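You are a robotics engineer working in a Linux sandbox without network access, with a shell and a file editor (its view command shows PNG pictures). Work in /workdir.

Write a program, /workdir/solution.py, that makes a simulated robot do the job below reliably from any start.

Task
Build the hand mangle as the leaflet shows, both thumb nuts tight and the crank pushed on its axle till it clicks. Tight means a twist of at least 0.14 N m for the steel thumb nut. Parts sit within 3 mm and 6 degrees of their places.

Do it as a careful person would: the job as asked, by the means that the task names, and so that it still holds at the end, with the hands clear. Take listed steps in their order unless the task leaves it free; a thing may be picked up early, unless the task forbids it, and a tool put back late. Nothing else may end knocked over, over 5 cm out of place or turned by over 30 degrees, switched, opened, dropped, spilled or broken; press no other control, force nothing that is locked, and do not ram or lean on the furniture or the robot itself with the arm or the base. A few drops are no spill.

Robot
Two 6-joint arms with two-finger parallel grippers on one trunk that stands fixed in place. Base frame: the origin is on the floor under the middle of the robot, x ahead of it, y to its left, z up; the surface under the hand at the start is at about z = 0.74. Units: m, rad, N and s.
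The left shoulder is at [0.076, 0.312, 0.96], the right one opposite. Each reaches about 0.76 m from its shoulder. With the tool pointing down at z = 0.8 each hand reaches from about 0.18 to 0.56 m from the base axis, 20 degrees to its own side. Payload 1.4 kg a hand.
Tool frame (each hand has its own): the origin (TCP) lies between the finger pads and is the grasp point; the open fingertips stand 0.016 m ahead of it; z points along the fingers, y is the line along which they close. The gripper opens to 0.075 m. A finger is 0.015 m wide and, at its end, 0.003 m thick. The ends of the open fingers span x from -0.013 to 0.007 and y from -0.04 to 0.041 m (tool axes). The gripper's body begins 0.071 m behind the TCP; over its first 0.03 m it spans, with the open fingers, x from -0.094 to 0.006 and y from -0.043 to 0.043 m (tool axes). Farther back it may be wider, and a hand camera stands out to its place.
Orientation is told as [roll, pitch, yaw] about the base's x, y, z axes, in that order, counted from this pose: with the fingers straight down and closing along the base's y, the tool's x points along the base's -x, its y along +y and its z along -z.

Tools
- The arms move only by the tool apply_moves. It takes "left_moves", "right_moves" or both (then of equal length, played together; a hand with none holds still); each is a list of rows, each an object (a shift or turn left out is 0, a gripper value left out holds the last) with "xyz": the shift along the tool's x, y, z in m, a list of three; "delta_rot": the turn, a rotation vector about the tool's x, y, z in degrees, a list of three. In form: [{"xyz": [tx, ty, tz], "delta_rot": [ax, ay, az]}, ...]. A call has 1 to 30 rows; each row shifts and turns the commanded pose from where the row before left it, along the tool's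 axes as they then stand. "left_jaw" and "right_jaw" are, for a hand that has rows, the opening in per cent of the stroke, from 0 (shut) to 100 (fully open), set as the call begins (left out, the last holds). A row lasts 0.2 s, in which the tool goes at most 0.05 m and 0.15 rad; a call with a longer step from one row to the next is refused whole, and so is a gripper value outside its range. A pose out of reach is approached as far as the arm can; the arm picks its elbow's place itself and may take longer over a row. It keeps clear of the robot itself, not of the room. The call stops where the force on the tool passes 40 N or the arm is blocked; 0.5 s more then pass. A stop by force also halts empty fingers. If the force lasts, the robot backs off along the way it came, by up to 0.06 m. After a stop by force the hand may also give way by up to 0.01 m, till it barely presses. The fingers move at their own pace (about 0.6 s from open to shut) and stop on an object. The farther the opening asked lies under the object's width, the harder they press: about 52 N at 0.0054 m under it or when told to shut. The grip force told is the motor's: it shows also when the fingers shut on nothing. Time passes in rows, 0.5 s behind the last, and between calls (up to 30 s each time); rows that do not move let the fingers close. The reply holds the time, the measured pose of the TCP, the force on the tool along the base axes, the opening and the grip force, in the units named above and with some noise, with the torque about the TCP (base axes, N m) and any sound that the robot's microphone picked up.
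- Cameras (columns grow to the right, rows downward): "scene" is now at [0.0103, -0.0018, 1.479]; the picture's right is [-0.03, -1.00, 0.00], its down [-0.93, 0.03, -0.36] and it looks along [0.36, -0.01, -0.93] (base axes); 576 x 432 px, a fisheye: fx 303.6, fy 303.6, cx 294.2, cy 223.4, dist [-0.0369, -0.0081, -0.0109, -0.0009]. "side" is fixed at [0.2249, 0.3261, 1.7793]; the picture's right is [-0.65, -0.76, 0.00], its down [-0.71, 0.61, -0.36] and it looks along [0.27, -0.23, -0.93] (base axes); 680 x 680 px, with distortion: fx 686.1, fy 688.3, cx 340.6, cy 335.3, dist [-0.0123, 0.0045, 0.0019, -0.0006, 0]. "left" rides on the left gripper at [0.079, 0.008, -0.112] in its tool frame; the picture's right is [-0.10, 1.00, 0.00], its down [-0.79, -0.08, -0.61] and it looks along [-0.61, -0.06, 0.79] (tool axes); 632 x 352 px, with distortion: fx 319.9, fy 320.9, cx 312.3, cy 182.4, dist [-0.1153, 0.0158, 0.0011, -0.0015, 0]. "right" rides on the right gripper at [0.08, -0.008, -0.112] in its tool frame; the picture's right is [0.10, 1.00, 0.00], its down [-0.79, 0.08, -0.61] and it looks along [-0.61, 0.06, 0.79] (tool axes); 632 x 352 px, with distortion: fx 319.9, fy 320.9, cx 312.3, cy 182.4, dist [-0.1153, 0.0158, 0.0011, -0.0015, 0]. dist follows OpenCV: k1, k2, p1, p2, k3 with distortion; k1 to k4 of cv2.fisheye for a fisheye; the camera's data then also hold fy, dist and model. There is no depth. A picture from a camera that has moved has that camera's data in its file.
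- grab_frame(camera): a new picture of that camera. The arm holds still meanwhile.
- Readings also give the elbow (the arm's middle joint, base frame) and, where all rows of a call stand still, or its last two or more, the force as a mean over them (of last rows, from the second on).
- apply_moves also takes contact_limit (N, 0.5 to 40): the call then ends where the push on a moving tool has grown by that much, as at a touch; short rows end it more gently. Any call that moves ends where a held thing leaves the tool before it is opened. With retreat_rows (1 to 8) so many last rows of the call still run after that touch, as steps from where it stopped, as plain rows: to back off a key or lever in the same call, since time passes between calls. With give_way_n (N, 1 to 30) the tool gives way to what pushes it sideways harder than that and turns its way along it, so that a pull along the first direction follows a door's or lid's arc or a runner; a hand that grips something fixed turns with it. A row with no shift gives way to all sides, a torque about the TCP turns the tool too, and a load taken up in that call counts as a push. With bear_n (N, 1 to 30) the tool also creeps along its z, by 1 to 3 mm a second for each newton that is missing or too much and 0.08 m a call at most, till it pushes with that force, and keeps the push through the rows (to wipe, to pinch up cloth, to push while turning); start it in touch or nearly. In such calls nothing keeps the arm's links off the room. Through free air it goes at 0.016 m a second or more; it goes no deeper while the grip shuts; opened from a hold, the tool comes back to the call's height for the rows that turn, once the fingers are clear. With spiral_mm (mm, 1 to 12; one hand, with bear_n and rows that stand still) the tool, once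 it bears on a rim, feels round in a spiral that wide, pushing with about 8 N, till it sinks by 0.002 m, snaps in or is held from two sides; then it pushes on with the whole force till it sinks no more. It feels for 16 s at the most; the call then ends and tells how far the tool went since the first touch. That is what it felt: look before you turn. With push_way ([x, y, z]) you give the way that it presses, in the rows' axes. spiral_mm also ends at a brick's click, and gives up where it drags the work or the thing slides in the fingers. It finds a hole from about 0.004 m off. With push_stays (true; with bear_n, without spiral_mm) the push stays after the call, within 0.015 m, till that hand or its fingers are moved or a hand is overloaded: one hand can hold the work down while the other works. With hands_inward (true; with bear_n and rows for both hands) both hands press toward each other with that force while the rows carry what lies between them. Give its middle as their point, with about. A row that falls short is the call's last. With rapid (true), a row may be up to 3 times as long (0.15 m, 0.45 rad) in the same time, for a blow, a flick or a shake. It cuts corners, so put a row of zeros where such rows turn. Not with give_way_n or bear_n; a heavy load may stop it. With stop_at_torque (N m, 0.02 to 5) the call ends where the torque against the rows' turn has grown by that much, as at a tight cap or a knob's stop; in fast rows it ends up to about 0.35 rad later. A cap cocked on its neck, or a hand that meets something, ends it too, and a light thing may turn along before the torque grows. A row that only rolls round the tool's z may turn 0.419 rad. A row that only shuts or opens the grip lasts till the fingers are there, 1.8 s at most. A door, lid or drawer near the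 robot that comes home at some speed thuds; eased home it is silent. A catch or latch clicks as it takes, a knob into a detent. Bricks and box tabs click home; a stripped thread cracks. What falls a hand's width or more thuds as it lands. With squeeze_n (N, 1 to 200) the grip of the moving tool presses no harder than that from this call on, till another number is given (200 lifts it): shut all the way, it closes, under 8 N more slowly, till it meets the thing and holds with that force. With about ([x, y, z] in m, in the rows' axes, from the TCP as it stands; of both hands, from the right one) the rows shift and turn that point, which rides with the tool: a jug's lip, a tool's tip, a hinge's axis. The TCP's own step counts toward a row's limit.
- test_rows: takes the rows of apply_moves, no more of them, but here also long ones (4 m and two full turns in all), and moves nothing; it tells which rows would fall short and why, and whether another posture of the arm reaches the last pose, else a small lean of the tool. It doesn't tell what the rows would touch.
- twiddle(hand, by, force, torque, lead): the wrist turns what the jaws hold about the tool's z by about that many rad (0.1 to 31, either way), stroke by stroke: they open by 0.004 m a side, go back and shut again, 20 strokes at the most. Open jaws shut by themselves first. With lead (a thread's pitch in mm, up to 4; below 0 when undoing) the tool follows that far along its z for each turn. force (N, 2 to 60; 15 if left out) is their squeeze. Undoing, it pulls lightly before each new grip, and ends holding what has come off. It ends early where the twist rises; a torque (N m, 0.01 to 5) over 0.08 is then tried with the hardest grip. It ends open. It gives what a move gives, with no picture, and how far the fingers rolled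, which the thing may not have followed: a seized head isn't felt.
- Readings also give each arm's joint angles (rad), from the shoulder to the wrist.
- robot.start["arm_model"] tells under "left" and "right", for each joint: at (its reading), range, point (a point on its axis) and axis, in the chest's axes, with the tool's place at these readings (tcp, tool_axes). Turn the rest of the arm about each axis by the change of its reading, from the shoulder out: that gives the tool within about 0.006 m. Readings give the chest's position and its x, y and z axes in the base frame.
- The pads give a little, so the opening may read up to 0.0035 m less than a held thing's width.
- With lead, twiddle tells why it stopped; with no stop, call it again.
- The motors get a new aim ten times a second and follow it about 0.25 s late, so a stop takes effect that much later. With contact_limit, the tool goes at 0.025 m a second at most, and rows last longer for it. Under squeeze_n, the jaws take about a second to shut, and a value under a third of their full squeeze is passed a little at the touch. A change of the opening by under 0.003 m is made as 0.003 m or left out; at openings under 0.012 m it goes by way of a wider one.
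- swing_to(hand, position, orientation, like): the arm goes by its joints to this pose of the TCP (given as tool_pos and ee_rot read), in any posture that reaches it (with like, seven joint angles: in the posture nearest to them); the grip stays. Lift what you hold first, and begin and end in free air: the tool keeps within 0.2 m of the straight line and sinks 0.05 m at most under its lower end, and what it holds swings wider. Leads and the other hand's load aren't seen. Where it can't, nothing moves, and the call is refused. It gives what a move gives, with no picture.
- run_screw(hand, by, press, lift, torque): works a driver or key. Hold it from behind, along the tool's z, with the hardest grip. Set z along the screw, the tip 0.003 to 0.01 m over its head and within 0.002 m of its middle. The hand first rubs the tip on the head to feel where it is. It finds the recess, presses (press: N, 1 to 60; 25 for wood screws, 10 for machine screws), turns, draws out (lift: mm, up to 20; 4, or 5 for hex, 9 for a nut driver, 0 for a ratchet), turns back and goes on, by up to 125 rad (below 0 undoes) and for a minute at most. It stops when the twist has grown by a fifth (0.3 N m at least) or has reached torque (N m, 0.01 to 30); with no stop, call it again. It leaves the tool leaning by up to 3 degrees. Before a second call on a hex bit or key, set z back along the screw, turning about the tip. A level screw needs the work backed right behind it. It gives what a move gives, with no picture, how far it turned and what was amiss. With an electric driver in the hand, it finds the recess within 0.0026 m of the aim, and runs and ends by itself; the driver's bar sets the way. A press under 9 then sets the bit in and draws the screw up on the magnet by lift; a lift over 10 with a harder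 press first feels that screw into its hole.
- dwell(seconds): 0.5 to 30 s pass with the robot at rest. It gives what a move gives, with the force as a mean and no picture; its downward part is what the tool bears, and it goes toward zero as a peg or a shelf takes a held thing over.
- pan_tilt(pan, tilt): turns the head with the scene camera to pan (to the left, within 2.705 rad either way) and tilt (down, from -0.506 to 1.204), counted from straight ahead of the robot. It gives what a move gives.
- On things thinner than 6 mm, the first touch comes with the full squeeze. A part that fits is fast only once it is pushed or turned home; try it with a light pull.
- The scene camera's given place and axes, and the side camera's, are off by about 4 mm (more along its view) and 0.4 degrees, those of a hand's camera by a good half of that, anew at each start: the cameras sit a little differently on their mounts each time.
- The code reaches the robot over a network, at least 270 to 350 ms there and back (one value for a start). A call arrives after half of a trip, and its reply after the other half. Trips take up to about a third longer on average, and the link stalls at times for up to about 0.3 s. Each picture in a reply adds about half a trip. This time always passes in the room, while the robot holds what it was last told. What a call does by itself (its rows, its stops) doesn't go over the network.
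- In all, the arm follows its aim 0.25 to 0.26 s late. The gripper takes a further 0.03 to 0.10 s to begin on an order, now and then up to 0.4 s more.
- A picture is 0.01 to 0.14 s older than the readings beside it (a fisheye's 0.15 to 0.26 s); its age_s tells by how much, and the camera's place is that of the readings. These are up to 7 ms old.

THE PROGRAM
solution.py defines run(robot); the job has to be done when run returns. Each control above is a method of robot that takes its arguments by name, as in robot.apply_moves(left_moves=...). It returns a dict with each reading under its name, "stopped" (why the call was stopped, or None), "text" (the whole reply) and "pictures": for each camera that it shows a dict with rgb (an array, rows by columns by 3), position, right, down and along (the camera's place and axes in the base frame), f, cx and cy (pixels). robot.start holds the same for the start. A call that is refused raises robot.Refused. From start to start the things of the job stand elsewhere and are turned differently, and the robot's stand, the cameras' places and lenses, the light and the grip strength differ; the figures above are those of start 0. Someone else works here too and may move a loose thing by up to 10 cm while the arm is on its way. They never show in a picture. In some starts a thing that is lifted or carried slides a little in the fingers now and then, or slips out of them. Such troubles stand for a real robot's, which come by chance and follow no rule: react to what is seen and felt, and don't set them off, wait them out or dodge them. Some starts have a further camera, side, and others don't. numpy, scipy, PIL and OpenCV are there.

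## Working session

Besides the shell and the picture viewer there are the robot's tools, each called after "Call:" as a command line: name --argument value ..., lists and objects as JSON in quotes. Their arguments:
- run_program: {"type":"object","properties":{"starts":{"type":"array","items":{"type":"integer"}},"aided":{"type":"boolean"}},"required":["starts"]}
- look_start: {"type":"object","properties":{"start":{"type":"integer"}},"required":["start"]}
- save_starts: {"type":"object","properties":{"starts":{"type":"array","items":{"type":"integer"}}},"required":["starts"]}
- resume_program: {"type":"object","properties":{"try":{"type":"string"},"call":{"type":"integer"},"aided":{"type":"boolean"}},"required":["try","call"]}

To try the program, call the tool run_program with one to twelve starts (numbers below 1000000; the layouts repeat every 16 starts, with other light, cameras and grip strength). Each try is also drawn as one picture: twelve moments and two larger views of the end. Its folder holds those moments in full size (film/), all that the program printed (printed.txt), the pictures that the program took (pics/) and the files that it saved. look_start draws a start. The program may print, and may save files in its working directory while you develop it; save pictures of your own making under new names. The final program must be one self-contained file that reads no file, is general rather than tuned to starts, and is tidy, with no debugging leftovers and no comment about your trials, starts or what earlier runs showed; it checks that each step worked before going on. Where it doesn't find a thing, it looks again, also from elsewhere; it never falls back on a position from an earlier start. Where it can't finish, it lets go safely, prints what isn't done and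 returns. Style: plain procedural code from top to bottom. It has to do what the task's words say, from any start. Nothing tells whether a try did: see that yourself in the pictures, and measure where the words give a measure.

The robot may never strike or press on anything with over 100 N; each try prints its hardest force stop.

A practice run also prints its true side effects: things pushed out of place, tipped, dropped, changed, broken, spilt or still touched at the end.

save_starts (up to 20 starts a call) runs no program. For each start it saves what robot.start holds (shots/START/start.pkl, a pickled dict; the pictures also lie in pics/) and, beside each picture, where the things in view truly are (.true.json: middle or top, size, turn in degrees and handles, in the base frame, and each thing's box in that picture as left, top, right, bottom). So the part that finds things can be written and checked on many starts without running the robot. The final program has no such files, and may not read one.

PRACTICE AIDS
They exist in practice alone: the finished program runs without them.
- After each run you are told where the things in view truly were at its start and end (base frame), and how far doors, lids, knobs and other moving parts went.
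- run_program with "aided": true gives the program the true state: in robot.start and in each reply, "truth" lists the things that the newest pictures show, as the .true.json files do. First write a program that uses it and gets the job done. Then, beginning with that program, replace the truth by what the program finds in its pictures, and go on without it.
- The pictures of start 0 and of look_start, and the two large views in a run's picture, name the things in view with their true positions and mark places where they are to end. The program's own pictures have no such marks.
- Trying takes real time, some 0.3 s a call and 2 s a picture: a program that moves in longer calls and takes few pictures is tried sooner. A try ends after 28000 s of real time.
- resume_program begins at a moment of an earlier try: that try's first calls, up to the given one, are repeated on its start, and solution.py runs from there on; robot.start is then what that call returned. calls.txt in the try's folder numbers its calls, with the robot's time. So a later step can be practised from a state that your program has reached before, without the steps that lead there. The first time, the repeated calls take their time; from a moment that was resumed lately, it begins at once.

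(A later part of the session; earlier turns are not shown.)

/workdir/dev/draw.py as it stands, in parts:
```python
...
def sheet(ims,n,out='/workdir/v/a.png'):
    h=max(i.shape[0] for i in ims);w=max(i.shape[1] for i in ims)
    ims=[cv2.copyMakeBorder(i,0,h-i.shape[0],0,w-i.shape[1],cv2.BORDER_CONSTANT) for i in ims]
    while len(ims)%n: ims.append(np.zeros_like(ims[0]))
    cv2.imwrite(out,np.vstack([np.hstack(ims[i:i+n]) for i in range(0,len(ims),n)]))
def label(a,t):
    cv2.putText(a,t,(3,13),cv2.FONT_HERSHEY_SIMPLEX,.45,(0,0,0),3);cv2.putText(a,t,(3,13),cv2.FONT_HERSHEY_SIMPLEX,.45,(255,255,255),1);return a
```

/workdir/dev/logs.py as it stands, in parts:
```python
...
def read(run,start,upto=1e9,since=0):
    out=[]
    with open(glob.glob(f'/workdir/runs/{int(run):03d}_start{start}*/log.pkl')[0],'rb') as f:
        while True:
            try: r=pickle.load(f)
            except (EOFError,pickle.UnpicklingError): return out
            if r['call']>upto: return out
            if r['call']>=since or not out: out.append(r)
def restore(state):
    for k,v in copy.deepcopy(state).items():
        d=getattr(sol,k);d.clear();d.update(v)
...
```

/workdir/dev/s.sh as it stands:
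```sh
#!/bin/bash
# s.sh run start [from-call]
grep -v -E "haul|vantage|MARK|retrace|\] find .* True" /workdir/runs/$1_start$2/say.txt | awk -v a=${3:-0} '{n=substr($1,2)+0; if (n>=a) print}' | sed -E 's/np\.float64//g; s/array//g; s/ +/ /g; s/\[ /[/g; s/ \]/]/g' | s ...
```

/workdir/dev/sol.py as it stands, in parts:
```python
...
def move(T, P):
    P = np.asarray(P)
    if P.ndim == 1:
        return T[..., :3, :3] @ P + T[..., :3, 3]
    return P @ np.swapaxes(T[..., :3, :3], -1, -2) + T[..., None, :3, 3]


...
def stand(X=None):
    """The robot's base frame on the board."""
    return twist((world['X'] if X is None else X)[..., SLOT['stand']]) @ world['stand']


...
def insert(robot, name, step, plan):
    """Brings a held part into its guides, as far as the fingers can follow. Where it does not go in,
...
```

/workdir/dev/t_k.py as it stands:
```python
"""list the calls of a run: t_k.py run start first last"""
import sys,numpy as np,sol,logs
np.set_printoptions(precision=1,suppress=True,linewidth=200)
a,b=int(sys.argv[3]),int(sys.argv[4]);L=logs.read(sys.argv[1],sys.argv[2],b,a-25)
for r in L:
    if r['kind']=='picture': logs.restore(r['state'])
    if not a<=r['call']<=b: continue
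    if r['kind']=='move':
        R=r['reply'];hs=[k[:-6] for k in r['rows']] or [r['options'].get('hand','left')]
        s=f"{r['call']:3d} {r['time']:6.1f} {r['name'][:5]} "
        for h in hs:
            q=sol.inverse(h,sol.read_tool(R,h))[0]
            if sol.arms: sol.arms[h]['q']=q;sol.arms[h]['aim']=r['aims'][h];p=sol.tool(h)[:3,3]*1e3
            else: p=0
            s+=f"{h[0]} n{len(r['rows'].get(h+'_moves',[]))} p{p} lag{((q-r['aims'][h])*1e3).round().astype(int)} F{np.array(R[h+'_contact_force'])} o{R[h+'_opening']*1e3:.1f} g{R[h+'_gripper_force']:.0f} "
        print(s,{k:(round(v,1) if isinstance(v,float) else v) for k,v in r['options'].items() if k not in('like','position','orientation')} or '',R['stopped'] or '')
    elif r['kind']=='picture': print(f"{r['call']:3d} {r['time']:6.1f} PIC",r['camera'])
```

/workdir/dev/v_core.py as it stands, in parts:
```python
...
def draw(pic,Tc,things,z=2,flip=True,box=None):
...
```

```bash
cd /workdir/dev; timeout 300 python3 t_k.py 018 39 32 47; timeout 300 python3 t_k.py 018 45 54 69; timeout 300 python3 t_k.py 018 43 903 912
```

```text
 32   96.7 apply r n16 p[-246.9 -538.9  261.6] lag[  8  19 -16  14   8  11] F[ 2.4 -0.8  1.2] o0.0 g41   
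 33  103.8 apply l n30 p[-104.7 -215.6  180.5] lag[  1 -19  14  34 -18  -9] F[-0.6  1.1 -0.4] o0.0 g37   
 34  105.6 apply l n5 p[ -88.  -234.6   84.4] lag[  1 -27  23  11 -10  -4] F[-0.9  2.   1.1] o0.0 g37   
 35  108.5 apply l n10 p[ -69.5 -246.5   75.7] lag[  8 -30  29 -22  11   9] F[-3.2  2.7  0.1] o53.3 g0  {'left_jaw': 71.5} 
 36  108.5 PIC left
 37  113.0 apply l n12 p[ -41.3 -251.1   59.4] lag[  6 -34  34 -31   9   6] F[-3.9  3.9  1.4] o53.3 g0   
 38  116.7 apply l n14 p[ -42.8 -250.1   57.6] lag[  5 -33  28 -20   9  11] F[-3.1  3.7  0. ] o53.3 g0   
 39  119.0 apply l n6 p[ -42.5 -250.6   57.7] lag[  4 -25   8  -3   6   8] F[-2.3  1.2  1. ] o39.1 g53  {'left_jaw': 0.0, 'squeeze_n': 200} 
 40  121.3 apply l n7 p[ -44.6 -249.2   82.4] lag[ 4 40 28 -7 -1  4] F[ 0.1 -0.2 -2.4] o39.1 g52   
 41  128.5 apply l n30 p[-172.2  231.1   85.2] lag[  4 -15   0   6  29  15] F[-0.9  0.2  0.4] o29.2 g0   
 42  128.5 PIC left
 43  131.2 apply l n10 p[-175.1  230.8   86.8] lag[ -4 -61 -36 110 -13  -4] F[ 0.  -0.9  0.8] o0.0 g40   stopped in row 1 (left hand): the held thing left the tool; the commanded pose is now the measured one
 44  132.7 dwell l n0 p[-174.3  229.6   86.7] lag[ 3  4 15 -7 13  7] F[-0.3  0.9 -0.5] o0.0 g40  {'seconds': 0.6} 
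 45  134.0 swing l n0 p[-174.1  230.3   87. ] lag[ 2  3 14 -7 13  7] F[-0.2 -1.1 -0.3] o0.0 g40  {'hand': 'left'} 
 46  138.1 apply l n16 p[-194.5  167.2  125.3] lag[ -7  15 -12  -9 -18 -15] F[ 1.   0.3 -0.1] o0.0 g40   
 47  138.1 PIC left
 54  141.1 PIC right
 55  145.6 apply r n13 p[ -14.2 -257.7   57.9] lag[  6 -20  23  12   7   9] F[-1.9 -0.3  0.5] o53.2 g0   
 56  149.5 apply r n15 p[ -10.9 -257.2   59.4] lag[  7 -21  16  18   5   6] F[-2.7 -0.1  0.9] o53.2 g0   
 57  153.4 apply r n15 p[ -12.8 -258.6   56.5] lag[  8 -19  20  13   8   9] F[-2.2 -0.3  0.2] o53.2 g0   
 58  155.7 apply r n6 p[ -11.5 -258.6   57.3] lag[  6 -18  15  14   4   9] F[-3.  -0.3  0.5] o40.0 g58  {'right_jaw': 0.0, 'squeeze_n': 200} 
 59  157.8 apply r n6 p[ -10.8 -260.2   88. ] lag[ 3 32 16 -3  3  6] F[ 0.3  0.9 -1.9] o40.0 g59   
 60  164.3 apply r n27 p[-146.   167.7   88.8] lag[  5   1  -1  40 -11 -10] F[-0.8 -4.1 -0.4] o40.0 g59   
 61  165.4 swing r n0 p[-145.1  167.5   88.7] lag[ 0  3  4  3 -2 -2] F[ 0.2 -0.4 -0.5] o40.0 g59  {'hand': 'right'} 
 62  165.4 PIC right
 63  169.9 apply r n10 p[-138.9  169.6   70.9] lag[  0 -19 -15  31 -16  -7] F[ 0.1 -0.4  1.2] o40.0 g59   
 64  172.0 apply r n6 p[-136.7  170.5   58.8] lag[  4 -19 -17  23 -17   9] F[-0.8  0.   2. ] o40.0 g59   
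 65  173.4 apply r n2 p[-136.4  170.4   59.2] lag[ 3 -3 -1  7  0  3] F[-1.9 -3.6  0.2] o40.0 g59   
 66  175.0 apply r n2 p[-136.5  170.5   59.2] lag[ 3 -4  1  5 -1  2] F[-1.2 -3.4 -0.4] o54.0 g0  {'right_jaw': 71.5} 
 67  177.7 apply r n9 p[-168.5  148.1   87. ] lag[ -9  33 -20  -7 -16  -7] F[ 1.1  3.5 -1.5] o54.0 g0   
 68  177.7 PIC right
 69  186.4 apply r n30 p[-160.5 -529.2  245.9] lag[  1  18  -9 -19  14  16] F[ 2.4 -1.3  1.2] o54.0 g0   
903 2234.2 apply r n13 p[-138.2 -141.   102.8] lag[ -4 -16  -5   7 -12 -13] F[-0.2 -0.4  0.8] o38.5 g0   
904 2237.2 apply r n10 p[-134.5 -148.3   85.7] lag[  4 -18 -13   9 -17  11] F[-0.5  0.5  1.9] o53.5 g0  {'right_jaw': 71.5} 
905 2237.2 PIC right
906 2241.0 apply r n12 p[-132.1 -164.9   60.5] lag[  7 -16 -12  13 -12  14] F[-1.   1.2  0.3] o53.5 g0   
907 2243.2 apply r n6 p[-131.8 -165.1   60.3] lag[  6 -16 -12  12 -11  13] F[0.6 1.1 3.7] o38.5 g56  {'right_jaw': 0.0, 'squeeze_n': 200} 
908 2244.7 apply r n6 p[-129.8 -165.9   79.6] lag[  5  52  35 -65  -8   8] F[ 0.6 -0.1 -1.5] o0.0 g42   stopped in row 3 (right hand): the held thing left the tool; the commanded pose is now the measured one
909 2246.1 dwell l n0 p[-176.5  478.   259.4] lag[ 0  6 -3  6  8  0] F[-0.2 -0.3 -0.3] o37.6 g0  {'seconds': 0.6} 
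910 2247.3 swing r n0 p[-130.7 -166.6   79.9] lag[ 3  5  1  6 -1  4] F[-0.5 -0.4 -0.2] o0.0 g42  {'hand': 'right'} 
911 2251.3 apply r n15 p[-127.7 -177.8  139.3] lag[ 9 16 -8  7 13 18] F[1.4 1.6 0.2] o0.0 g42   
912 2251.3 PIC right
```

```bash
cd /workdir/dev; cat > /tmp/a.py <<'E'
import sys; sys.path.insert(0,'/workdir/dev')
import logs,draw,numpy as np,cv2
ims=[]
for s,a,b in((39,32,47),(45,54,69)):
    for r in logs.read(18,s,b,a)[1:]:
        if r['kind']=='picture':
            t=[t for t in r['reply'].get('truth',[]) if t['name']=='feed apron']
            print(s,r['call'],t and (t[0]['centre'],t[0]['yaw'],t[0]['tilt']))
            ims.append(draw.label(r['reply']['pictures'][r['camera']]['rgb'][...,::-1].copy(),f"{s} {r['call']}"))
draw.sheet(ims,2)
E
timeout 100 python3 /tmp/a.py
```

```text
39 36 ([0.545, -0.235, 0.779], 0.0, 0)
39 42 ([0.405, 0.22, 0.764], -37.0, 72)
39 47 ([0.405, 0.22, 0.764], -37.0, 72)
45 54 ([0.545, -0.185, 0.779], 0.0, 0)
45 62 ([0.417, 0.242, 0.809], 16.0, 0)
45 68 ([0.422, 0.227, 0.764], 13.0, 72)
```

View /workdir/v/a.png

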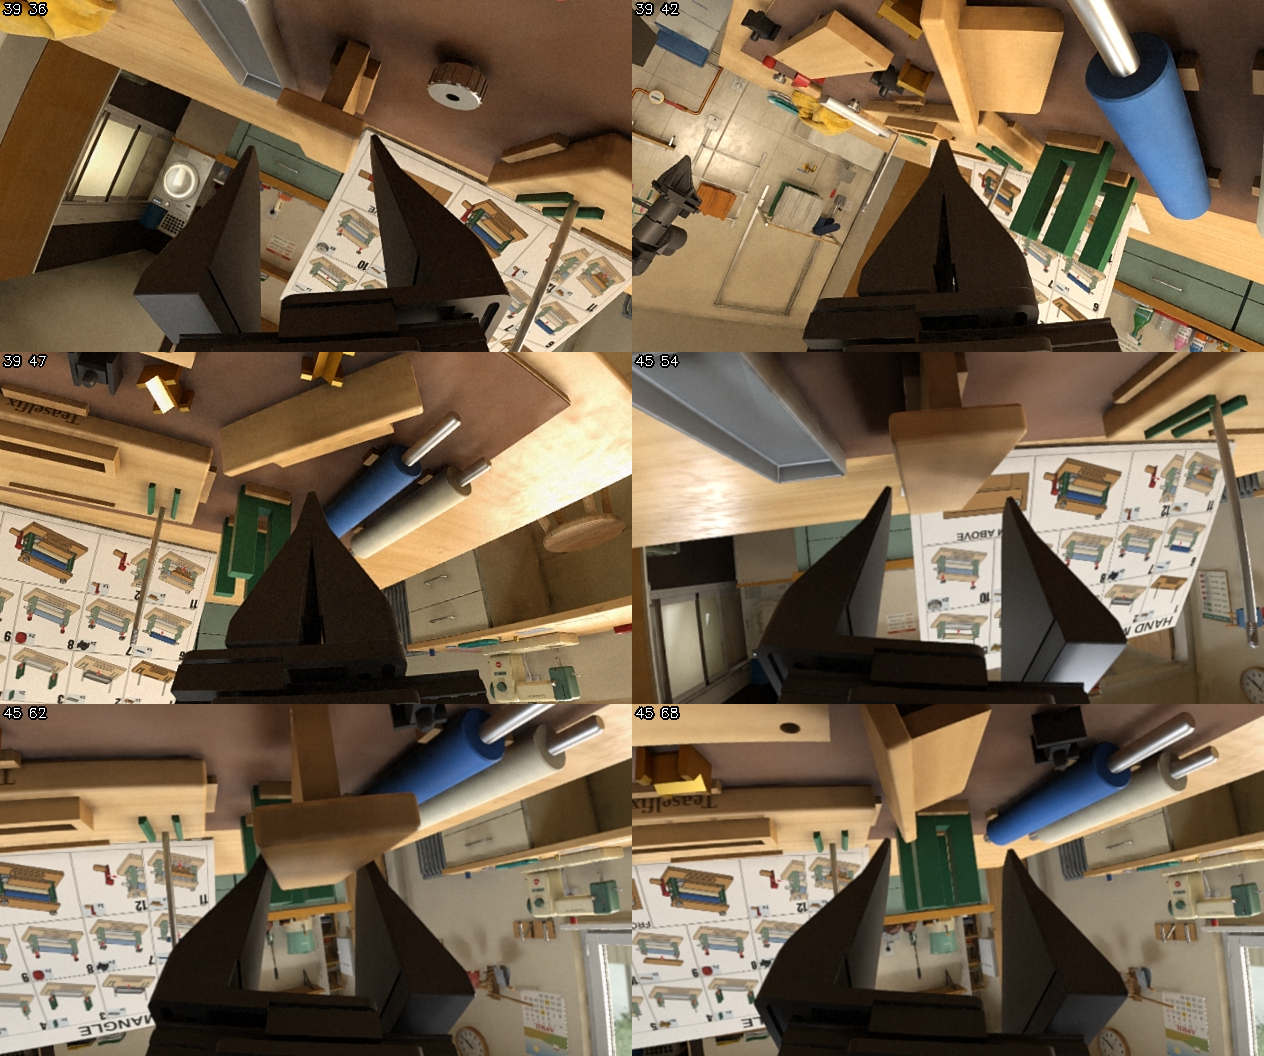

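```bash
cd /workdir; n=$(grep -m1 "PLAN 12" runs/018_start44/say.txt | cut -c2- | cut -d' ' -f1); dev/s.sh 018 44 $n | head -64 | cut -c1-190
```

```text
[631 1479s] RELEASE bar True 1.4 true [1.1 -1. 143.] yaw -96.0 tilt 1 e [-0.5 1.1 -0.1]
[631 1479s] PLAN 12 nut_1 right score -6.00/1.21 w 24 drop 0.0 lean 0 0
[631 1479s] STAGE nut_1 [25.4 -185.2 8.8] up [-0. 0. 1.] ('right', 6.3, ([-136., 38., 0.]), ([0., 0., 1.]), 0, 0)
[638 1501s] pick True o 23.1
[647 1519s] laid [-135.1 35.8 8.5] true [-134.4 35.1 8.] yaw -82.0 tilt 0 e [-0.6 0.8 0.5]
[647 1519s] PLAN 12 nut_1 left score 1.21/1.21 w 24 drop 0.006500000000000001 lean 10 10
[654 1544s] pick True o 23.1
[664 1566s] lined [0.1 -0. 17.9] 0.2 [0.88, 0.43] true [18. 96.3 175.] yaw -66.0 tilt 0 e [-0.5 0.9 0.4]
[666 1572s] sink 5.0 [-1.9 0.3 10.5] 2.0
[671 1580s] lined [0.6 -0.9 0.] [0.9 -0.4 14.4] 1.0 [0.87, 0.48] true [19. 96.4 172.] yaw -67.0 tilt 0 e [-0.7 0.5 -0.1]
[672 1584s] sink 0.7 [0.3 -0.5 7.2] 0.6
[674 1593s] wind -1 roll 1.77 [-0.2 3.2 15.2]
[675 1600s] wind 1 roll -1.83 [-2.5 -1.2 14.1]
[679 1604s] RELEASE nut_1 True 1.0 true [18. 96.3 164.] yaw 86.0 tilt 0 e [-1. 0.6 -0.4]
[679 1604s] PLAN 13 nut_2 right score 1.20/1.21 w 24 drop 0.006500000000000001 lean 8 10
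[688 1632s] pick True o 23.4
[701 1663s] lined [0.1 -0.1 16.5] 0.1 [0.7, 0.61] true [-17.8 -98.5 174.] yaw -124.0 tilt 2 e [0.5 1.6 -0.]
[703 1668s] sink 4.0 [0.2 -0.7 9.5] 0.8
[713 1688s] lined [0.6 -0.9 0.] [0.5 -1.1 19.] 1.3 [0.68, 0.62] true [-16.7 -99.4 176.] yaw -125.0 tilt 2 e [-0.1 1.5 0.5]
[715 1693s] sink 4.3 [-0.4 -2.3 9.8] 2.4
[719 1698s] lined [-0.6 0.9 0.] [-0.8 1. 14.8] 1.3 [0.69, 0.55] true [-18. -96.5 172.] yaw -124.0 tilt 2 e [-0.1 0.8 0.3]
[721 1704s] sink 4.3 [-1.5 0.5 9.9] 1.6
[727 1715s] lined [1.2 0.9 0.] [1.2 1.3 16.2] 1.8 [0.7, 0.57] true [-16. -96.3 173.] yaw -124.0 tilt 2 e [0.2 0.3 0.7]
[728 1719s] sink 0.2 [-0.4 1.1 6.7] 1.2
[730 1727s] STOPPED apply_moves stopped in row 12 (right hand): the held thing left the tool
[730 1727s] Stopped in wind stopped in row 12 (right hand): the held thing left the tool
[731 1728s] freed
[839 2082s] find nut_2 False False None
[1059 2878s] checked below 13 13
[1176 3304s] find nut_2 False False None
[1400 4123s] checked below 13 13
[1449 4307s] OUT OF TIME
```

```bash
cd /workdir; n=$(grep -m1 "PLAN 11" runs/018_start32/say.txt | cut -c2- | cut -d' ' -f1); dev/s.sh 018 32 $n | head -60 | cut -c1-190
```

```text
[603 1387s] RELEASE buffer_2 True 1.9 true [-2.5 -99. 128.] yaw 115.0 tilt 8 e [1.3 1.7 -0.7]
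[603 1387s] PLAN 11 bar right score 1.28/1.29 w 54 drop 0.0 lean 20 20
[608 1404s] SHORT right hand out of reach, approached as far as the arm can: row 3 (row 3: the arm would meet the robot's body; short by 0.011 m and 0.017 rad)
[608 1404s] Stopped in come_to held back
[612 1410s] freed
[612 1410s] PLAN 11 bar left score 1.26/1.29 w 54 drop 0.0 lean 20 20
[621 1436s] pick True o 53.4
[635 1467s] lined [-0. -0.1 31.6] 0.2 [0.79, 0.88] true [0.1 -2.4 173.] yaw -95.0 tilt 0 e [-0.1 2.5 0.6]
[639 1476s] sink 1.7 [0.6 -0.2 0.7] 0.8
[644 1480s] RELEASE bar True 1.4 true [0.1 -2.4 144.] yaw -95.0 tilt 1 e [0.7 2. -0.4]
[644 1480s] PLAN 12 nut_1 right score -6.00/1.21 w 24 drop 0.0 lean 0 0
[644 1480s] STAGE nut_1 [23.6 -187.9 8.5] up [0. -0. 1.] ('right', 6.3, ([-136., -90., 0.]), ([0., 0., 1.]), 0, 0)
[651 1504s] pick True o 23.1
[652 1506s] HEARD thud
[652 1506s] STOPPED apply_moves stopped in row 8 (right hand): the held thing left the tool
[652 1506s] Stopped in lay_down stopped in row 8 (right hand): the held thing left the tool
[653 1508s] freed
[658 1517s] PLAN 12 nut_1 right score -6.01/1.21 w 24 drop 0.0 lean 0 0
[658 1517s] STAGE nut_1 [-35.8 -225.7 8.7] up [0. -0. 1.] ('right', 6.3, ([-136., -26., 0.]), ([0., 0., 1.]), 0, 0)
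[661 1525s] come_to failed nut_1 [-33.7 -224.9 8.2]
[661 1525s] pick False o 38.1
[661 1525s] PLAN 12 nut_1 right score -6.01/1.21 w 24 drop 0.0 lean 2 0
[661 1525s] STAGE nut_1 [-33.7 -224.9 8.2] up [0. -0. 1.] ('right', 6.3, ([-136., -26., 0.]), ([0., 0., 1.]), 2, 0)
[668 1544s] pick True o 23.7
[669 1546s] STOPPED apply_moves stopped in row 5 (right hand): the held thing left the tool
[669 1546s] Stopped in lay_down stopped in row 5 (right hand): the held thing left the tool
[670 1547s] freed
[679 1567s] PLAN 12 nut_1 left score -6.02/1.21 w 24 drop 0.0 lean 26 20
[679 1567s] STAGE nut_1 [-59.5 -197.3 10.9] up [0.7 -0.2 0.7] None
[685 1582s] checked below 12 12
[692 1604s] PLAN 12 nut_1 left score -6.02/1.21 w 24 drop 0.0 lean 27 20
[692 1604s] STAGE nut_1 [-59.8 -197.3 11.1] up [0.6 0.4 0.7] None
[704 1639s] PLAN 12 nut_1 left score -6.02/1.21 w 24 drop 0.0 lean 26 20
[704 1639s] STAGE nut_1 [-59.6 -197.2 10.9] up [0.7 -0.2 0.7] None
[725 1709s] PLAN 12 nut_1 left score -6.02/1.21 w 24 drop 0.0 lean 26 20
[725 1709s] STAGE nut_1 [-59.7 -197.3 11.] up [0.7 -0.2 0.7] None
[729 1722s] checked below 12 12
[748 1794s] PLAN 12 nut_1 left score -6.02/1.21 w 24 drop 0.0 lean 26 20
[748 1794s] STAGE nut_1 [-59.7 -197.3 11.] up [0.7 -0.2 0.7] None
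[849 2153s] find nut_1 False False None
[849 2153s] PLAN 12 nut_2 right score -6.01/1.21 w 24 drop 0.0 lean 5 10
[849 2153s] STAGE nut_2 [-136.5 -346.9 8.4] up [-0.1 -0.1 1.] ('right', 6.2, ([-136., 38., 0.]), ([0., 0., 1.]), 6, 0)
[856 2174s] pick True o 23.4
[864 2190s] laid [-136.2 37.8 8.5] true [-136. 37.9 8.] yaw 97.0 tilt 0 e [-0.2 -0.1 0.5]
[966 2557s] find nut_1 False False None
[966 2557s] PLAN 12 nut_2 left score 1.21/1.21 w 24 drop 0.006500000000000001 lean 10 10
[972 2575s] pick True o 23.4
[985 2605s] lined [0.8 -0.5 17.7] 0.9 [0.81, 0.45] true [18.7 94.6 174.] yaw 113.0 tilt 1 e [-0.6 1.9 1.2]
[986 2609s] sink 0.5 [0.2 0.3 7.] 0.4
[988 2618s] wind -1 roll 1.63 [0.9 2.7 15.]
[989 2624s] wind 1 roll -1.70 [-0.6 -2. 14.6]
[993 2629s] RELEASE nut_2 True 1.0 true [17.6 95.5 164.] yaw -78.0 tilt 0 e [0.1 0.7 -0.2]
[1100 3027s] find nut_1 False False None
[1413 4176s] checked below 13 13
[1446 4303s] OUT OF TIME
```

```bash
cd /workdir; cat src/d_spotting.py
```

```text
# ---------------------------------------------------------------- spotting things by colour and outline

# Red over green, blue over green and brightness, as logarithms against the board's brown: mean and spread.
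COLOURS = dict(
    brown=((0, 0, -.1), (.07, .09, .4)), wood=((-.05, -.14, .5), (.09, .1, .3)), red=((.78, 0, 0), (.2, .16, .6)),
    brass=((.15, -.75, 0), (.16, .27, .6)), black=((-.19, .16, -.9), (.09, .09, .4)),
    steel=((-.24, .18, .4), (.09, .09, .6)), grey=((-.25, .2, .2), (.09, .09, .4)),
    cream=((-.23, .08, .85), (.08, .09, .25)),
    blue=((-.65, .6, 0), (.2, .2, .6)), green=((-.72, -.08, -.3), (.2, .15, .6)))
ON_FLAT = np.array([1, 1, .05, .05, .05, 1])
BEARINGS = unit(np.random.default_rng(0).normal(size=(6000, 3)))
BEARINGS = BEARINGS[peaks(np.zeros(len(BEARINGS)), BEARINGS, .17, 400)]
templates = {}


def evenly(weights, count):
    total = np.cumsum(weights)
    return np.searchsorted(total, (np.arange(count) + .5) / count * total[-1])


def template(kind):
    """For each bearing: points on the shape's visible edges, on its main colour and just around it, with directions."""
    if kind not in templates:
        body, rng, rows = SHAPES[kind], np.random.default_rng(0), []
        colour, E = body['pieces'][0]['colour'], body['edges']
        faces = np.concatenate([c['faces'] for c in body['pieces'] if c['colour'] == colour])
        normals = np.cross(faces[:, 1] - faces[:, 0], faces[:, 2] - faces[:, 0])
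        chosen = evenly(np.linalg.norm(normals, axis=1), 400)
        surface, normals = np.einsum('ni,nij->nj', rng.dirichlet([1, 1, 1], 400), faces[chosen]), unit(normals[chosen])
        normals *= np.sign(outside(body['pieces'], surface + 1e-4 * normals))[:, None]
        cloud = rng.choice(SKIN[kind], 300) + rng.normal(size=(300, 3)) * 4 * MM
        for eye in body['mid'] + .25 * BEARINGS:
            posed = [(body, shift(-eye))]
            i = facing_edges(body, eye)
            i = i[~hidden(E[i, :3] - eye, posed)]
            i = i[evenly(edge_weight(E[i], eye) * E[i, 14] * np.linalg.norm(np.cross(E[i, 3:6], unit(E[i, :3] - eye)), axis=1), 56)]
            j = evenly(~hidden(surface - eye, posed) * np.abs(normals @ unit(eye - body['mid'])) + 1e-9, 16)
            rows.append(np.vstack([E[i, :3], surface[j], cloud[evenly(~hidden(3 * (cloud - eye), posed), 16)],
                                   E[i, 3:6], unit(E[i, 6:9] + E[i, 9:12]), normals[j]]))
        H = ConvexHull(body['V'])
        sides = np.diff(H.points[H.simplices], axis=1)
        area = np.linalg.norm(np.cross(sides[:, 0], sides[:, 1]), axis=1)
        templates[kind] = dict(points=np.array(rows, np.float32), colour=colour, feet=H.equations[evenly(area, 200), :3],
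                               skin=skin(body['pieces'], max(3, body['radius'] / MM / 8)))
    return templates[kind]


def tint(pic, colour):
    """How likely each pixel is to have that colour rather than the board's or the table's."""
    if 'shades' not in pic:
        r, g, b = np.log(cv2.GaussianBlur(np.float32(pic['rgb']), (0, 0), .8) + 10).transpose(2, 0, 1)
        shades = np.dstack([r - g, b - g, (r + g + b) / 3])
        C = move(inv(camera(pic)), grid(np.arange(-240, 95, 10), np.arange(-375, 355, 10), [0]) * MM)
        C = C[in_picture(pic, C)]
        C = C[~hidden(C, bodies(pic).values())]
        if len(C) > 20:
            world['brown'] = np.median(sample(shades, project(pic, C)), axis=0)
        pic['shades'] = np.float16(shades - world['brown'])
    shades, likely = np.float32(pic['shades']), {}
    for name in {colour, 'brown', 'wood'}:
        mean, sigma = np.float32(COLOURS[name])
        likely[name] = np.exp(np.square(shades - mean) @ (-.5 / sigma ** 2))
    return likely[colour] / (sum(likely.values()) + .02)


def ground_spots(pic):
    """Every other pixel, where its ray meets the work's level, how far off, and whether a part could lie there."""
    if 'spots' not in pic:
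        rows, columns = pic['rgb'].shape[:2]
        uv, view = grid(np.arange(0, rows, 2), np.arange(0, columns, 2))[:, ::-1], camera(pic)
        C = np.c_[(uv - [pic['cx'], pic['cy']]) / pic['f'], np.ones(len(uv))]
        for _ in range(6):
            C[:, :2] += (uv - project(pic, C)) / pic['f']
        depth = (view[2, 3] - .01) / np.maximum(-C @ view[2, :3], 1e-3)
        spots = move(view, C * depth[:, None])
        on_board = ground_gaps(move(view, C * (depth * view[2, 3] / (view[2, 3] - .01))[:, None])) < .005
        possible = (on_board | (np.abs(move(inv(table()), spots)[:, :2] + [.025, 0]) < [.285, .56]).all(1)) & (depth < .5)
        possible &= ~hidden(C * depth[:, None], [(dict(pieces=[LEAFLET]), inv(view) @ table())])
        masks = [cv2.resize(np.uint8(mask.reshape(-1, columns // 2)), (columns, rows)) for mask in (possible, on_board)]
        pic['spots'] = np.int16(uv), np.float32(spots), np.float32(depth), *masks
    return pic['spots']


def unclaimed(pic, colour, but, lying=True):
    """Two maps of a colour's tint where no known shape accounts for it; the second also leaves out the table's."""
    claimed = np.zeros(pic['rgb'].shape[:2], np.uint8)
    alike = dict(steel=('grey', 'cream', 'black'), grey=('steel', 'cream', 'black'), brass=('wood',)).get(colour, ()) + (colour,)
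    for name, (body, M) in bodies(pic).items():
        for c in body['pieces'] if name != but and name not in lost() else ():
            C = move(M, np.vstack([c['V'], c['faces'].mean(1)]))
            if (c['colour'] in alike or name not in ('board', *KINDS)) and C[:, 2].min() > 0:
                cv2.fillConvexPoly(claimed, cv2.convexHull(project(pic, C).clip(-4000, 4000).astype(np.int32)), 1)
    possible, on_board = ground_spots(pic)[3:]
    tinted = tint(pic, colour) * (possible if lying else 1) * (127 - 102 * cv2.dilate(claimed, np.ones((5, 5))))
    return np.pad(np.uint8([tinted, tinted * (on_board if colour == 'wood' else 1)]), ((0, 0), (1, 1), (1, 1)))


def posed_template(pic, kind, M):
    """For poses M in the camera's frame: the template's points, its edges' directions and the points' weights."""
    M = M.astype(np.float32)
    rows = template(kind)['points'][((inv(M)[:, :3, 3] - SHAPES[kind]['mid']) @ BEARINGS.T).argmax(1)]
    rows = rows @ M[:, :3, :3].transpose(0, 2, 1)
    C, upward = rows[:, :88] + M[:, None, :3, 3], rows[:, 144:] @ pic['up']
    if template(kind)['colour'] in GLOSSY:  # a face shows what the ray of sight meets after its reflection
        rays = unit(C[:, 56:72])
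        upward[:, 56:] = rays @ pic['up'] - 2 * (rays * rows[:, 200:]).sum(2) * upward[:, 56:]
    return C, rows[:, 88:144], lit(upward)


def likeness(pic, kind, M, colours, width):
    """For poses M in the camera's frame: how well edges are found, and the colour within and around the shape."""
    C, along, weights = posed_template(pic, kind, M)
    normal = (along * C[:, :56, 2:] - C[:, :56] * along[..., 2:])[..., 1::-1] * np.float32([1, -1])
    uv = project(pic, C)
    return (support(widened(pic, width), direction_bins(normal), uv[:, :56], weights[:, :56] if template(kind)['colour'] in GLOSSY else None),
            support(colours, 0, uv[:, 56:72], weights[:, 56:]), support(colours, 1, uv[:, 72:]))


def ground_gaps(P):
    """The height of points over table, board or base."""
    x, y = P[..., 0] / MM, P[..., 1] / MM
    on_board = (x > BOARD_X[0]) & (x < BOARD_X[1]) & (y > BOARD_Y[0]) & (y < BOARD_Y[1])
    return P[..., 2] - np.where((x > -75) & (x < 44) & (np.abs(y) < 129), BASE_TOP, np.where(on_board, 0, TABLE_Z)) * MM


def borne(point):
    """Whether the board or the free part of the table is under a point."""
    on_table = move(inv(table()), point)
    return ground_gaps(point * [1, 1, 0]) < .005 or on_table[0] > TABLE_X * MM and outside(ROOM['pieces'], on_table) > 0


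def settled(kind, T, eye, points):
    """The poses T moved along the line of sight until they rest on the ground."""
    sight = move(T, SHAPES[kind]['mid']) - eye
    for _ in range(2):
        T = shift(sight * (ground_gaps(move(T, points)).min(1) / np.maximum(-sight[:, 2], .02)).clip(-.5, .5)[:, None]) @ T
    return T


def wobble(kind, T):
    """How far a pose is from resting on points all round its middle (m)."""
    P = move(T, template(kind)['skin'])
    gaps, aside = ground_gaps(P), (P - P.mean(0)) @ turns(EZ, 12)[:, :3, 0].T
    return (np.abs(gaps)[:, None] + .5 * np.maximum(-aside, 0)).min(0).max()


def usual_foot(kind):
    return EX if kind == 'crank' else -EZ


def usualness(kind, T, flat):
    return flat * np.where(T[..., 2, :3] @ usual_foot(kind) < -.99, .12, .05)


def scattered(pic, kind, colours, count, rng):
    """Resting poses drawn where the picture has the shape's colour, and which of them lie flat."""
    body = SHAPES[kind]
    uv, spots, depth = ground_spots(pic)[:3]
    blobs = np.stack([cv2.blur((.4 * colours[0] + .6 * colours[1]) / 127, (size, size)) for size in (9, 15, 25, 41)])
    weight = blobs[np.digitize(min(body['radius'], .02) * pic['f'] / depth, (12, 20, 32)), uv[:, 1] + 1, uv[:, 0] + 1]
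    if weight.max() < .25:
        return None, None
    spots = spots[evenly((weight * (weight > .2)) ** 3 * np.minimum(depth, .5) ** 2, count)]
    flat = rng.random(count) < (.35 if body['radius'] < .03 else .9)
    feet = np.where(flat[:, None], rng.choice(template(kind)['feet'], count), unit(rng.normal(size=(count, 3))))
    feet[flat & (rng.random(count) < .5)] = usual_foot(kind)
    axis = unit(np.cross(feet, -EZ) + 1e-9 * EX)
    R = turn(EZ, rng.uniform(0, 2 * np.pi, count)) @ spin(axis * np.arccos(-feet[:, 2:].clip(-1, 1)))
    anchor = body['mid'] + (rng.choice(SKIN[kind], count) - body['mid']) * (1 if body['radius'] > .03 else .4)
    return shift(spots) @ R @ shift(-anchor), flat


def scene_of(pic, name, lying=True):
    """A picture made ready for the search for one thing."""
    return dict(pic=pic, kind=KINDS[name], view=camera_on(pic, carrier_of(pic, name), world['X']),
                colours=unclaimed(pic, template(KINDS[name])['colour'], name, lying),
                others={key: item for key, item in bodies(pic).items() if key not in (name, *lost())})


def bred(scene, T, freedom, rng, resting):
    """Breeds poses, each free along the axes it is given in, toward those that look like the picture."""
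    pic, kind, view = scene['pic'], scene['kind'], scene['view']
    body, points = SHAPES[kind], template(kind)['skin']
    points = points[ConvexHull(points).vertices][:60] if resting else None
    for width in (11, 9, 7, 5, 5, 3):
        T = settled(kind, T, view[:3, 3], points) if resting else T
        edges, within, around = np.hstack([likeness(pic, kind, batch, scene['colours'], width)
                                           for batch in np.array_split(inv(view) @ T, len(T) // 500 + 1)])
        score = edges + .4 * within - .3 * around + .4 * usualness(kind, T, freedom[:, 3] == 0)
        mids, size = move(T, body['mid']), body['radius']
        best = peaks(score, np.c_[mids / size, T[:, :3, 2], np.abs(T[:, :3, 0]), freedom[:, 3]], width / 40, 24)
        if width > 3:
            best = np.repeat(best, 50)
            step = width / 3 * np.linalg.norm(mids[best] - view[:3, 3], axis=1)[:, None] / pic['f']
            x = rng.normal(size=(len(best), 6)) * step * np.r_[1, 1, 1, np.ones(3) * 1.5 / size] * freedom[best]
            x[::50] = 0
            T, freedom = shift(mids[best]) @ twist(x) @ shift(-mids[best]) @ T[best], freedom[best]
    return T[best[:8]], freedom[best[:8]]


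def fit_one(scenes, T, sigma):
    """Fits one thing to pictures from the guess T. Returns pose, match and amount."""
    body, guess = SHAPES[scenes[0]['kind']], T
    prior = np.linalg.inv(own_doubt(scenes[0]['kind'], T, sigma))
    for k, reach in enumerate((4, 3, 2, 1.5)):
        poses = [inv(scene['view']) @ T for scene in scenes]
        if k % 2 == 0:
            seen = [visible_edges(scene['pic'], {**scene['others'], 'it': (body, M)}, ['it']) for scene, M in zip(scenes, poses)]
        if not any(seen):
            return T, 0, 0
        terms = [edge_terms(scene['pic'], body, M, edges['it'], reach) for scene, M, edges in zip(scenes, poses, seen) if edges]
        terms, x, off = [np.concatenate(column) for column in zip(*terms)], np.zeros(6), untwist(inv(guess) @ T)
        for _ in range(3):
            H, b, match = edge_evidence(terms, x, reach)
            x = np.linalg.solve(H + prior, b - prior @ off)
        T = T @ twist(x)
    return T, match, terms[3].sum()


def judged(scenes, T, sigma):
    """Fits a thing from the guess T. Returns the pose, a rating (about 1 if it is there) and that rating's weight."""
    T, match, amount = fit_one(scenes, T, sigma)
    tints, shown = [], []
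    for scene in scenes:
        pic, colours = scene['pic'], scene['colours']
        C, along, weights = (part[0] for part in posed_template(pic, scene['kind'], (inv(scene['view']) @ T)[None]))
        uv, clear = project(pic, C), in_picture(pic, C) & ~hidden(C * .97, scene['others'].values())
        tints.append(.4 * support(colours, 0, uv[56:72], weights[56:] * clear[56:72] + 1e-3) -
                     .3 * support(colours, 1, uv[72:], clear[72:] + 1e-3))
        shown.append(clear[:56].mean() + 1e-3)
    return T, match + np.average(tints, weights=shown), max(shown) ** 2 * min(np.sqrt(amount / 60), 1.5)


def par(kind, T, sigma):
    """The rating above which a picture speaks for a thing lying at T: lower for a likely pose, and for a mirror."""
    return .7 - usualness(kind, T, sigma[3] < sigma[5]) + np.clip(30 * (wobble(kind, T) - .0015), 0, .1) - .05 * (kind == 'nut')


def spot(scene):
    """The likeliest resting places of a thing in a picture: (word, pose, spread)."""
    kind, rng = scene['kind'], np.random.default_rng(0)
    T, flat = scattered(scene['pic'], kind, scene['colours'], 14000, rng)
    if T is None:
        return []
    found = []
    for T, freedom in zip(*bred(scene, T, np.where(flat[:, None], [1, 1, 0, 0, 0, 1], 1.), rng, True)):
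        sigma = spread(2, 2 / SHAPES[kind]['radius']) * (1 if freedom[3] else ON_FLAT)
        T, rating, weight = judged([scene], T, sigma)
        T = settled(kind, T[None], scene['view'][:3, 3], template(kind)['skin'])[0]
        found.append(((rating - par(kind, T, sigma)) * weight, T, sigma))
    return found


def discover(name, pictures):
    """Takes a thing to lie where the pictures speak for it most, if anywhere. Returns the weight of their word."""
    kind, options = KINDS[name], []
    things.pop(name, None)
    scenes = [scene_of(pic, name) for pic in pictures]
    for pic, scene in zip(pictures, scenes):
        if name not in pic:
            pic[name] = spot(scene)
            shrink(pic)
        options += [option for option in pic[name] if option[0] > -.05]
    others = [(shape_of(other), own_pose(other)) for other, thing in things.items() if not thing['hand']]
    options = [option for option in options if clearance(option[1], balls(SKIN[kind], 0), others, .001) > -.004 and
               borne(move(option[1], SHAPES[kind]['mid']))]
    if not options:
        return 0
    places = np.array([np.r_[move(T, SHAPES[kind]['mid']) * 50, T[:3, 2], np.abs(T[:3, 0])] for word, T, sigma in options])
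    votes = []
    for i in peaks(np.array([option[0] for option in options]), places, .12, 10):
        word, T, sigma = options[i]
        lenient = np.maximum(sigma, spread(1, 20))
        T = fit_one(scenes, fit_one(scenes, T, lenient)[0], lenient)[0]
        fits, needed = [judged([scene], T, lenient / 2) for scene in scenes], par(kind, T, sigma)
        misses = sum(missed == kind and np.linalg.norm(place - move(T, SHAPES[kind]['mid'])) < .02 for missed, place in world['misses'])
        votes.append((sum((rating - needed) * weight for fit, rating, weight in fits) - .3 * misses, T, sigma))
    vote, T, sigma = max(votes, key=lambda option: option[0])
    if vote > .05:
        put(name, T, sigma)
    return vote


def retrace(pictures, name, sigma, least_weight=.15, least_rating=.55):
    """Searches round a thing's believed pose for a better one, if enough of it is in view.
    Returns its rating and that rating's weight."""
    thing, T, rng = things[name], own_pose(name), np.random.default_rng(0)
    scenes = [scene_of(pic, name, False) for pic in pictures]
    rating, weight = judged(scenes, T, spread(.3, 3))[1:]
    if weight < least_weight:
        return rating, weight
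    trials = about(move(T, shape_of(name)['mid']), twist(rng.normal(size=(5000, 6)) * sigma)) @ T
    freedom = np.tile(sigma / np.repeat([sigma[:3].max(), sigma[3:].max()], 3), (len(trials), 1))
    fits = [judged(scenes, guess, sigma / 3) for scene in scenes for guess in bred(scene, trials, freedom, rng, False)[0][:4]]
    fit = max(fits, key=lambda fit: fit[1] - (fit[2] < .6 * weight))
    if fit[1] > max(rating + .08, least_rating) and fit[2] > .6 * weight:
        T, rating, weight = fit
        put(name, T, sigma / 5, thing['hand'], thing['seat'])
    return rating, weight


def confirm(pictures, name, sigma):
    """How well pictures show a thing, and on how many edges; if not well, after a search round its pose."""
    before = things[name]
    if any(match < .6 and amount > 5 for match, amount in (pic['matches'].get(name, (0, 0)) for pic in pictures)):
        retrace(pictures, name, sigma)
    if things[name] is not before:
        for pic in pictures:
            digest(pic)
    return agreement({k: pic['matches'].get(name, (0, 0)) for k, pic in enumerate(pictures)}, range(len(pictures)), 0)


def choose(pictures, name, alternatives):
    """Takes a thing to be turned by that one of the alternatives which the pictures show best."""
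    scenes, thing = [scene_of(pic, name, False) for pic in pictures], things[name]
    fits = [judged(scenes, T, spread(1.5, 40)) for T in own_pose(name) @ alternatives]
    put(name, max(fits, key=lambda fit: (fit[1] - .4) * fit[2])[0], spread(1, 20), thing['hand'], thing['seat'])


def doubt(name):
    """Gives up where a thing was thought to be, so that it is sought anew."""
    world['misses'].append((KINDS[name], middle(name)))
    del things[name]
    album.clear()


def loose():
    return [name for name, thing in things.items() if not thing['hand'] and thing['seat'] is None and name != 'base']


def shrink(pic):
    """Drops a picture's maps that are quickly made again."""
    for key in [key for key in pic if key[0] == 'wide']:
        del pic[key]


def look(robot, hand):
    """Takes a picture with a hand and learns from it. A loose thing that is not where it was is sought, or forgotten."""
    pic = digest(take_picture(robot, hand))
    if pic['sound']:
        album[:] = album[-13:] + [pic]
        for name in loose():
            match, amount = pic['matches'].get(name, (1, 0))
            if match < .45 and amount > 12:
                rating, weight = retrace([pic], name, spread(4, 4 / shape_of(name)['radius']) * ON_FLAT, .35, .72)
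                if rating < .65 and weight > .5:
                    album[:], T = [pic], own_pose(name)
                    if discover(name, album) < .2:
                        put(name, T, spread(2, 2 / shape_of(name)['radius']) * ON_FLAT)
                        if rating < .45:
                            del things[name]
    shrink(pic)
    return pic
```

```bash
cd /workdir/dev; timeout 300 python3 t_k.py 018 44 727 736; timeout 300 python3 t_k.py 018 32 649 653;  timeout 300 python3 t_k.py 018 32 666 670; cat > t_t.py <<'E'
"""true places of a kind in pictures: t_t.py run start name a b"""
import sys,logs,numpy as np
from sol import *
np.set_printoptions(precision=1,suppress=True,linewidth=200)
a,b=int(sys.argv[4]),int(sys.argv[5]);last=None
for r in logs.read(sys.argv[1],sys.argv[2],b,a)[1:]:
    if r['kind']=='picture':
        logs.restore(r['state'])
        s=[(tuple((move(stand(),np.array(t['centre']))*1e3).round().astype(int).tolist()),t['yaw'],t['tilt']) for t in r['reply'].get('truth',[]) if sys.argv[3] in t['name']]
        print(r['call'],r['camera'],s)
E
timeout 300 python3 t_t.py 018 44 nut 725 740; timeout 300 python3 t_t.py 018 32 nut 670 680;  timeout 300 python3 t_t.py 018 32 nut 745 775
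```

```text
727 1714.8 PIC left
728 1718.7 apply r n5 p[ -23.9 -103.4  176.6] lag[  1 -12 -17  19  -4  -7] F[-0.3  0.6  5.5] o23.4 g56   
729 1723.4 apply l n19 p[-184.7  473.4  256.2] lag[  4 -18  18 -15  15  11] F[-1.7 -2.3 -0.8] o0.0 g43   
730 1727.0 apply r n15 p[ -10.6 -121.7  179.4] lag[-24  20 -32 -50   4 536] F[ 0.5 -0.3  0.1] o0.0 g43   stopped in row 12 (right hand): the held thing left the tool; the commanded pose is now the measured one
731 1728.5 dwell l n0 p[-184.6  473.1  256.4] lag[  5 -18  18 -14  15  10] F[ 0.  -0.9  0.1] o0.0 g43  {'seconds': 0.6} 
732 1730.1 swing r n0 p[ -10.8 -122.   180.1] lag[-2 12  2  2  1  7] F[-0.7 -0.1 -1.4] o0.0 g44  {'hand': 'right'} 
733 1733.0 apply r n10 p[ -31.6 -180.8  164.4] lag[  7  23 -13  13  16 -11] F[2.1 0.2 0.3] o0.0 g43   
734 1733.0 PIC right
735 1738.8 apply r n18 p[ 252.8 -106.3   65.3] lag[  5 -18  -4  18 -11  -9] F[-1.3 -2.3  0. ] o0.0 g43   
736 1739.9 swing r n0 p[ 253.5 -106.4   66. ] lag[ 1 -3  5 -4 -2 -1] F[-0.6  1.7 -0.9] o0.0 g43  {'hand': 'right'} 
649 1499.4 apply r n13 p[  25.3 -187.2   20.8] lag[ -5 -16 -23  16 -11 -10] F[-0.6 -0.7  0.3] o38.1 g0   
650 1501.7 apply r n6 p[  24.8 -187.5   20.1] lag[ -5 -15 -21  15 -10  -8] F[1.  0.1 3.7] o23.1 g52  {'right_jaw': 0.0, 'squeeze_n': 200} 
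651 1503.7 apply r n6 p[  22.9 -187.7   50.5] lag[ -4  31  17 -10 -10  -5] F[-0.8 -0.1 -1.1] o23.1 g52   
652 1506.2 apply r n23 p[ -47.2 -174.9  159. ] lag[-477 -111 -307  421   14  770] F[1.  0.7 1.1] o0.0 g40   stopped in row 8 (right hand): the held thing left the tool; the commanded pose is now the measured one
653 1507.7 dwell l n0 p[-180.4  478.4  263.6] lag[  3  17 -12  19 -12 -13] F[-0.4  0.1  0. ] o60.6 g0  {'seconds': 0.6} 
666 1539.5 apply r n14 p[ -33.7 -224.4   20.4] lag[  3 -18  -8   8 -12   7] F[-0.3  0.8  1.5] o38.1 g0   
667 1541.7 apply r n6 p[ -33.6 -224.4   20.3] lag[  3 -17  -9   8 -12   7] F[-0.7  0.8  3.2] o23.7 g52  {'right_jaw': 0.0, 'squeeze_n': 200} 
668 1543.8 apply r n6 p[ -35.2 -226.    54.1] lag[ 3 26  9 -2 -5  6] F[ 0.1 -0.6 -2.1] o23.7 g52   
669 1545.9 apply r n30 p[ -61.8 -233.3  161.3] lag[-768 -261  176   91   38 2419] F[-0.1  0.2 -2. ] o0.0 g40   stopped in row 5 (right hand): the held thing left the tool; the commanded pose is now the measured one
670 1547.3 dwell l n0 p[-180.6  478.5  263.6] lag[  3  17 -11  19 -12 -13] F[-0.3 -0.2 -0.2] o60.6 g0  {'seconds': 0.6} 
726 right [((22, 97, 164), 86.0, 0), ((-12, -96, 173), -124.0, 2)]
727 left [((22, 97, 164), 86.0, 0), ((-12, -96, 173), -124.0, 2)]
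734 right [((22, 97, 164), 86.0, 0), ((-13, -97, 164), -150.0, 0)]
737 right [((22, 97, 164), 86.0, 0), ((-13, -97, 164), -150.0, 0)]
739 right [((22, 97, 164), 86.0, 0), ((-13, -97, 164), -150.0, 0)]
673 right [((-60, -196, 11), -131.0, 45), ((-137, -346, 8), 103.0, 0)]
675 right [((-60, -195, 11), -131.0, 45), ((-137, -346, 8), 103.0, 0)]
677 right [((-60, -195, 11), -131.0, 45), ((-137, -346, 8), 103.0, 0)]
679 right [((-60, -195, 11), -131.0, 45), ((-137, -346, 8), 103.0, 0)]
746 right [((-60, -196, 11), -131.0, 45), ((-137, -346, 8), 103.0, 0)]
748 right [((-60, -196, 11), -131.0, 45), ((-137, -346, 8), 103.0, 0)]
750 right [((-60, -196, 11), -131.0, 45), ((-137, -346, 8), 103.0, 0)]
752 right [((-60, -196, 11), -131.0, 45), ((-137, -346, 8), 103.0, 0)]
754 right [((-60, -196, 11), -131.0, 45), ((-137, -346, 8), 103.0, 0)]
756 right [((-60, -196, 11), -131.0, 45), ((-137, -346, 8), 103.0, 0)]
758 right [((-60, -196, 11), -131.0, 45), ((-137, -346, 8), 103.0, 0)]
761 left [((-60, -196, 11), -131.0, 45), ((-137, -346, 8), 103.0, 0)]
764 right [((-60, -196, 11), -131.0, 45), ((-137, -346, 8), 103.0, 0)]
766 right [((-60, -196, 11), -131.0, 45), ((-137, -346, 8), 103.0, 0)]
771 left [((-60, -196, 11), -131.0, 45), ((-137, -346, 8), 103.0, 0)]
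775 right [((-60, -196, 11), -131.0, 45), ((-137, -346, 8), 103.0, 0)]
```

```bash
cd /workdir; for d in runs/017_start* runs/018_start*; do awk -v d=${d#runs/} '/PLAN|STAGE/{n=($3=="PLAN")?$5:$4} /pick True/{t=$2+0; c++} /left the tool|slipped out/ && /Stopped in/{printf "%s %s %s +%ds in %s\n", d, $2, n, $2-t, $5} END{print "   ", d, "picks", c}' $d/say.txt; done | paste -sd' ' | sed -E 's/ +01([78])_start([0-9]+) picks ([0-9]+)/ [\1:\2 n=\3]\n/g; s/01[78]_start[0-9]+ //g'
```

```text
 [7:16 n=19]
 [7:17 n=13]
 544s] nut_2 +35s in pick 2299s] nut_2 +4s in lay_down [7:18 n=28]
 [7:19 n=12]
 [7:20 n=3]
 1338s] upper_bearing_1 +4s in try_step 1676s] bar +78s in pick [7:21 n=22]
 [7:22 n=23]
 601s] pan +119s in pick [7:24 n=23]
 273s] nut_2 +8s in lay_down [7:26 n=7]
 [7:27 n=19]
 [7:29 n=2]
 [7:30 n=23]
 1506s] nut_1 +2s in lay_down 1546s] nut_1 +2s in lay_down [8:32 n=24]
 661s] pan +141s in pick [8:34 n=26]
 [8:35 n=21]
 [8:36 n=19]
 [8:37 n=23]
 131s] apron +10s in lay_down 490s] frame_1 +175s in pick 2265s] frame_1 +238s in pick [8:39 n=22]
 [8:41 n=21]
 [8:42 n=23]
 2245s] apron +640s in pick [8:43 n=23]
 1727s] nut_2 +95s in wind [8:44 n=24]
 1552s] nut_1 +2s in try_step 1599s] nut_1 +6s in lay_down [8:45 n=23]
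 143s] pan +1s in lay_down 482s] buffer_2 +5s in lay_down [8:47 n=28]
```

```bash
cd /workdir; dev/s.sh 018 39 | grep -n -E "buffer" | head -30 | cut -c1-180; cat runs/018_start39/printed.txt
```

```text
270:[1263 2801s] PLAN 9 buffer_2 left score 1.10/1.10 w 20 drop 0.0 lean 0 0
274:[1292 2871s] RELEASE buffer_2 True 2.4 true [-3. 99.6 128.] yaw 54.0 tilt 16 e [1.3 -2.2 -0.7]
275:[1292 2871s] PLAN 10 buffer_1 right score 1.03/1.17 w 20 drop 0.0 lean 2 0
276:[1296 2887s] come_to failed buffer_1 False
278:[1306 2919s] PLAN 10 buffer_1 right score 0.90/1.17 w 20 drop 0.0 lean 0 0
279:[1309 2932s] come_to failed buffer_1 False
281:[1320 2967s] PLAN 10 buffer_1 right score 0.90/1.17 w 20 drop 0.0 lean 1 0
282:[1323 2979s] come_to failed buffer_1 False
284:[1333 3012s] PLAN 10 buffer_1 right score 0.93/1.17 w 20 drop 0.0 lean 1 0
285:[1336 3025s] come_to failed buffer_1 False
288:[1348 3056s] PLAN 10 buffer_1 right score 0.94/1.18 w 20 drop 0.0 lean 0 0
289:[1351 3068s] come_to failed buffer_1 False
291:[1360 3097s] PLAN 10 buffer_1 right score 0.92/1.20 w 20 drop 0.0 lean 1 0
292:[1363 3110s] come_to failed buffer_1 False
294:[1374 3140s] PLAN 10 buffer_1 right score 0.91/1.21 w 20 drop 0.0 lean 0 0
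295:[1377 3152s] come_to failed buffer_1 False
298:[1390 3186s] PLAN 10 buffer_1 right score 0.93/1.22 w 20 drop 0.0 lean 0 0
299:[1393 3198s] come_to failed buffer_1 False
301:[1404 3230s] PLAN 10 buffer_1 right score 0.92/1.22 w 20 drop 0.0 lean 1 0
302:[1407 3242s] come_to failed buffer_1 False
304:[1419 3278s] PLAN 10 buffer_1 right score 0.93/1.22 w 20 drop 0.0 lean 1 0
305:[1422 3290s] come_to failed buffer_1 False
Not done: putting in the buffer failed; the steps after it are not done.
```

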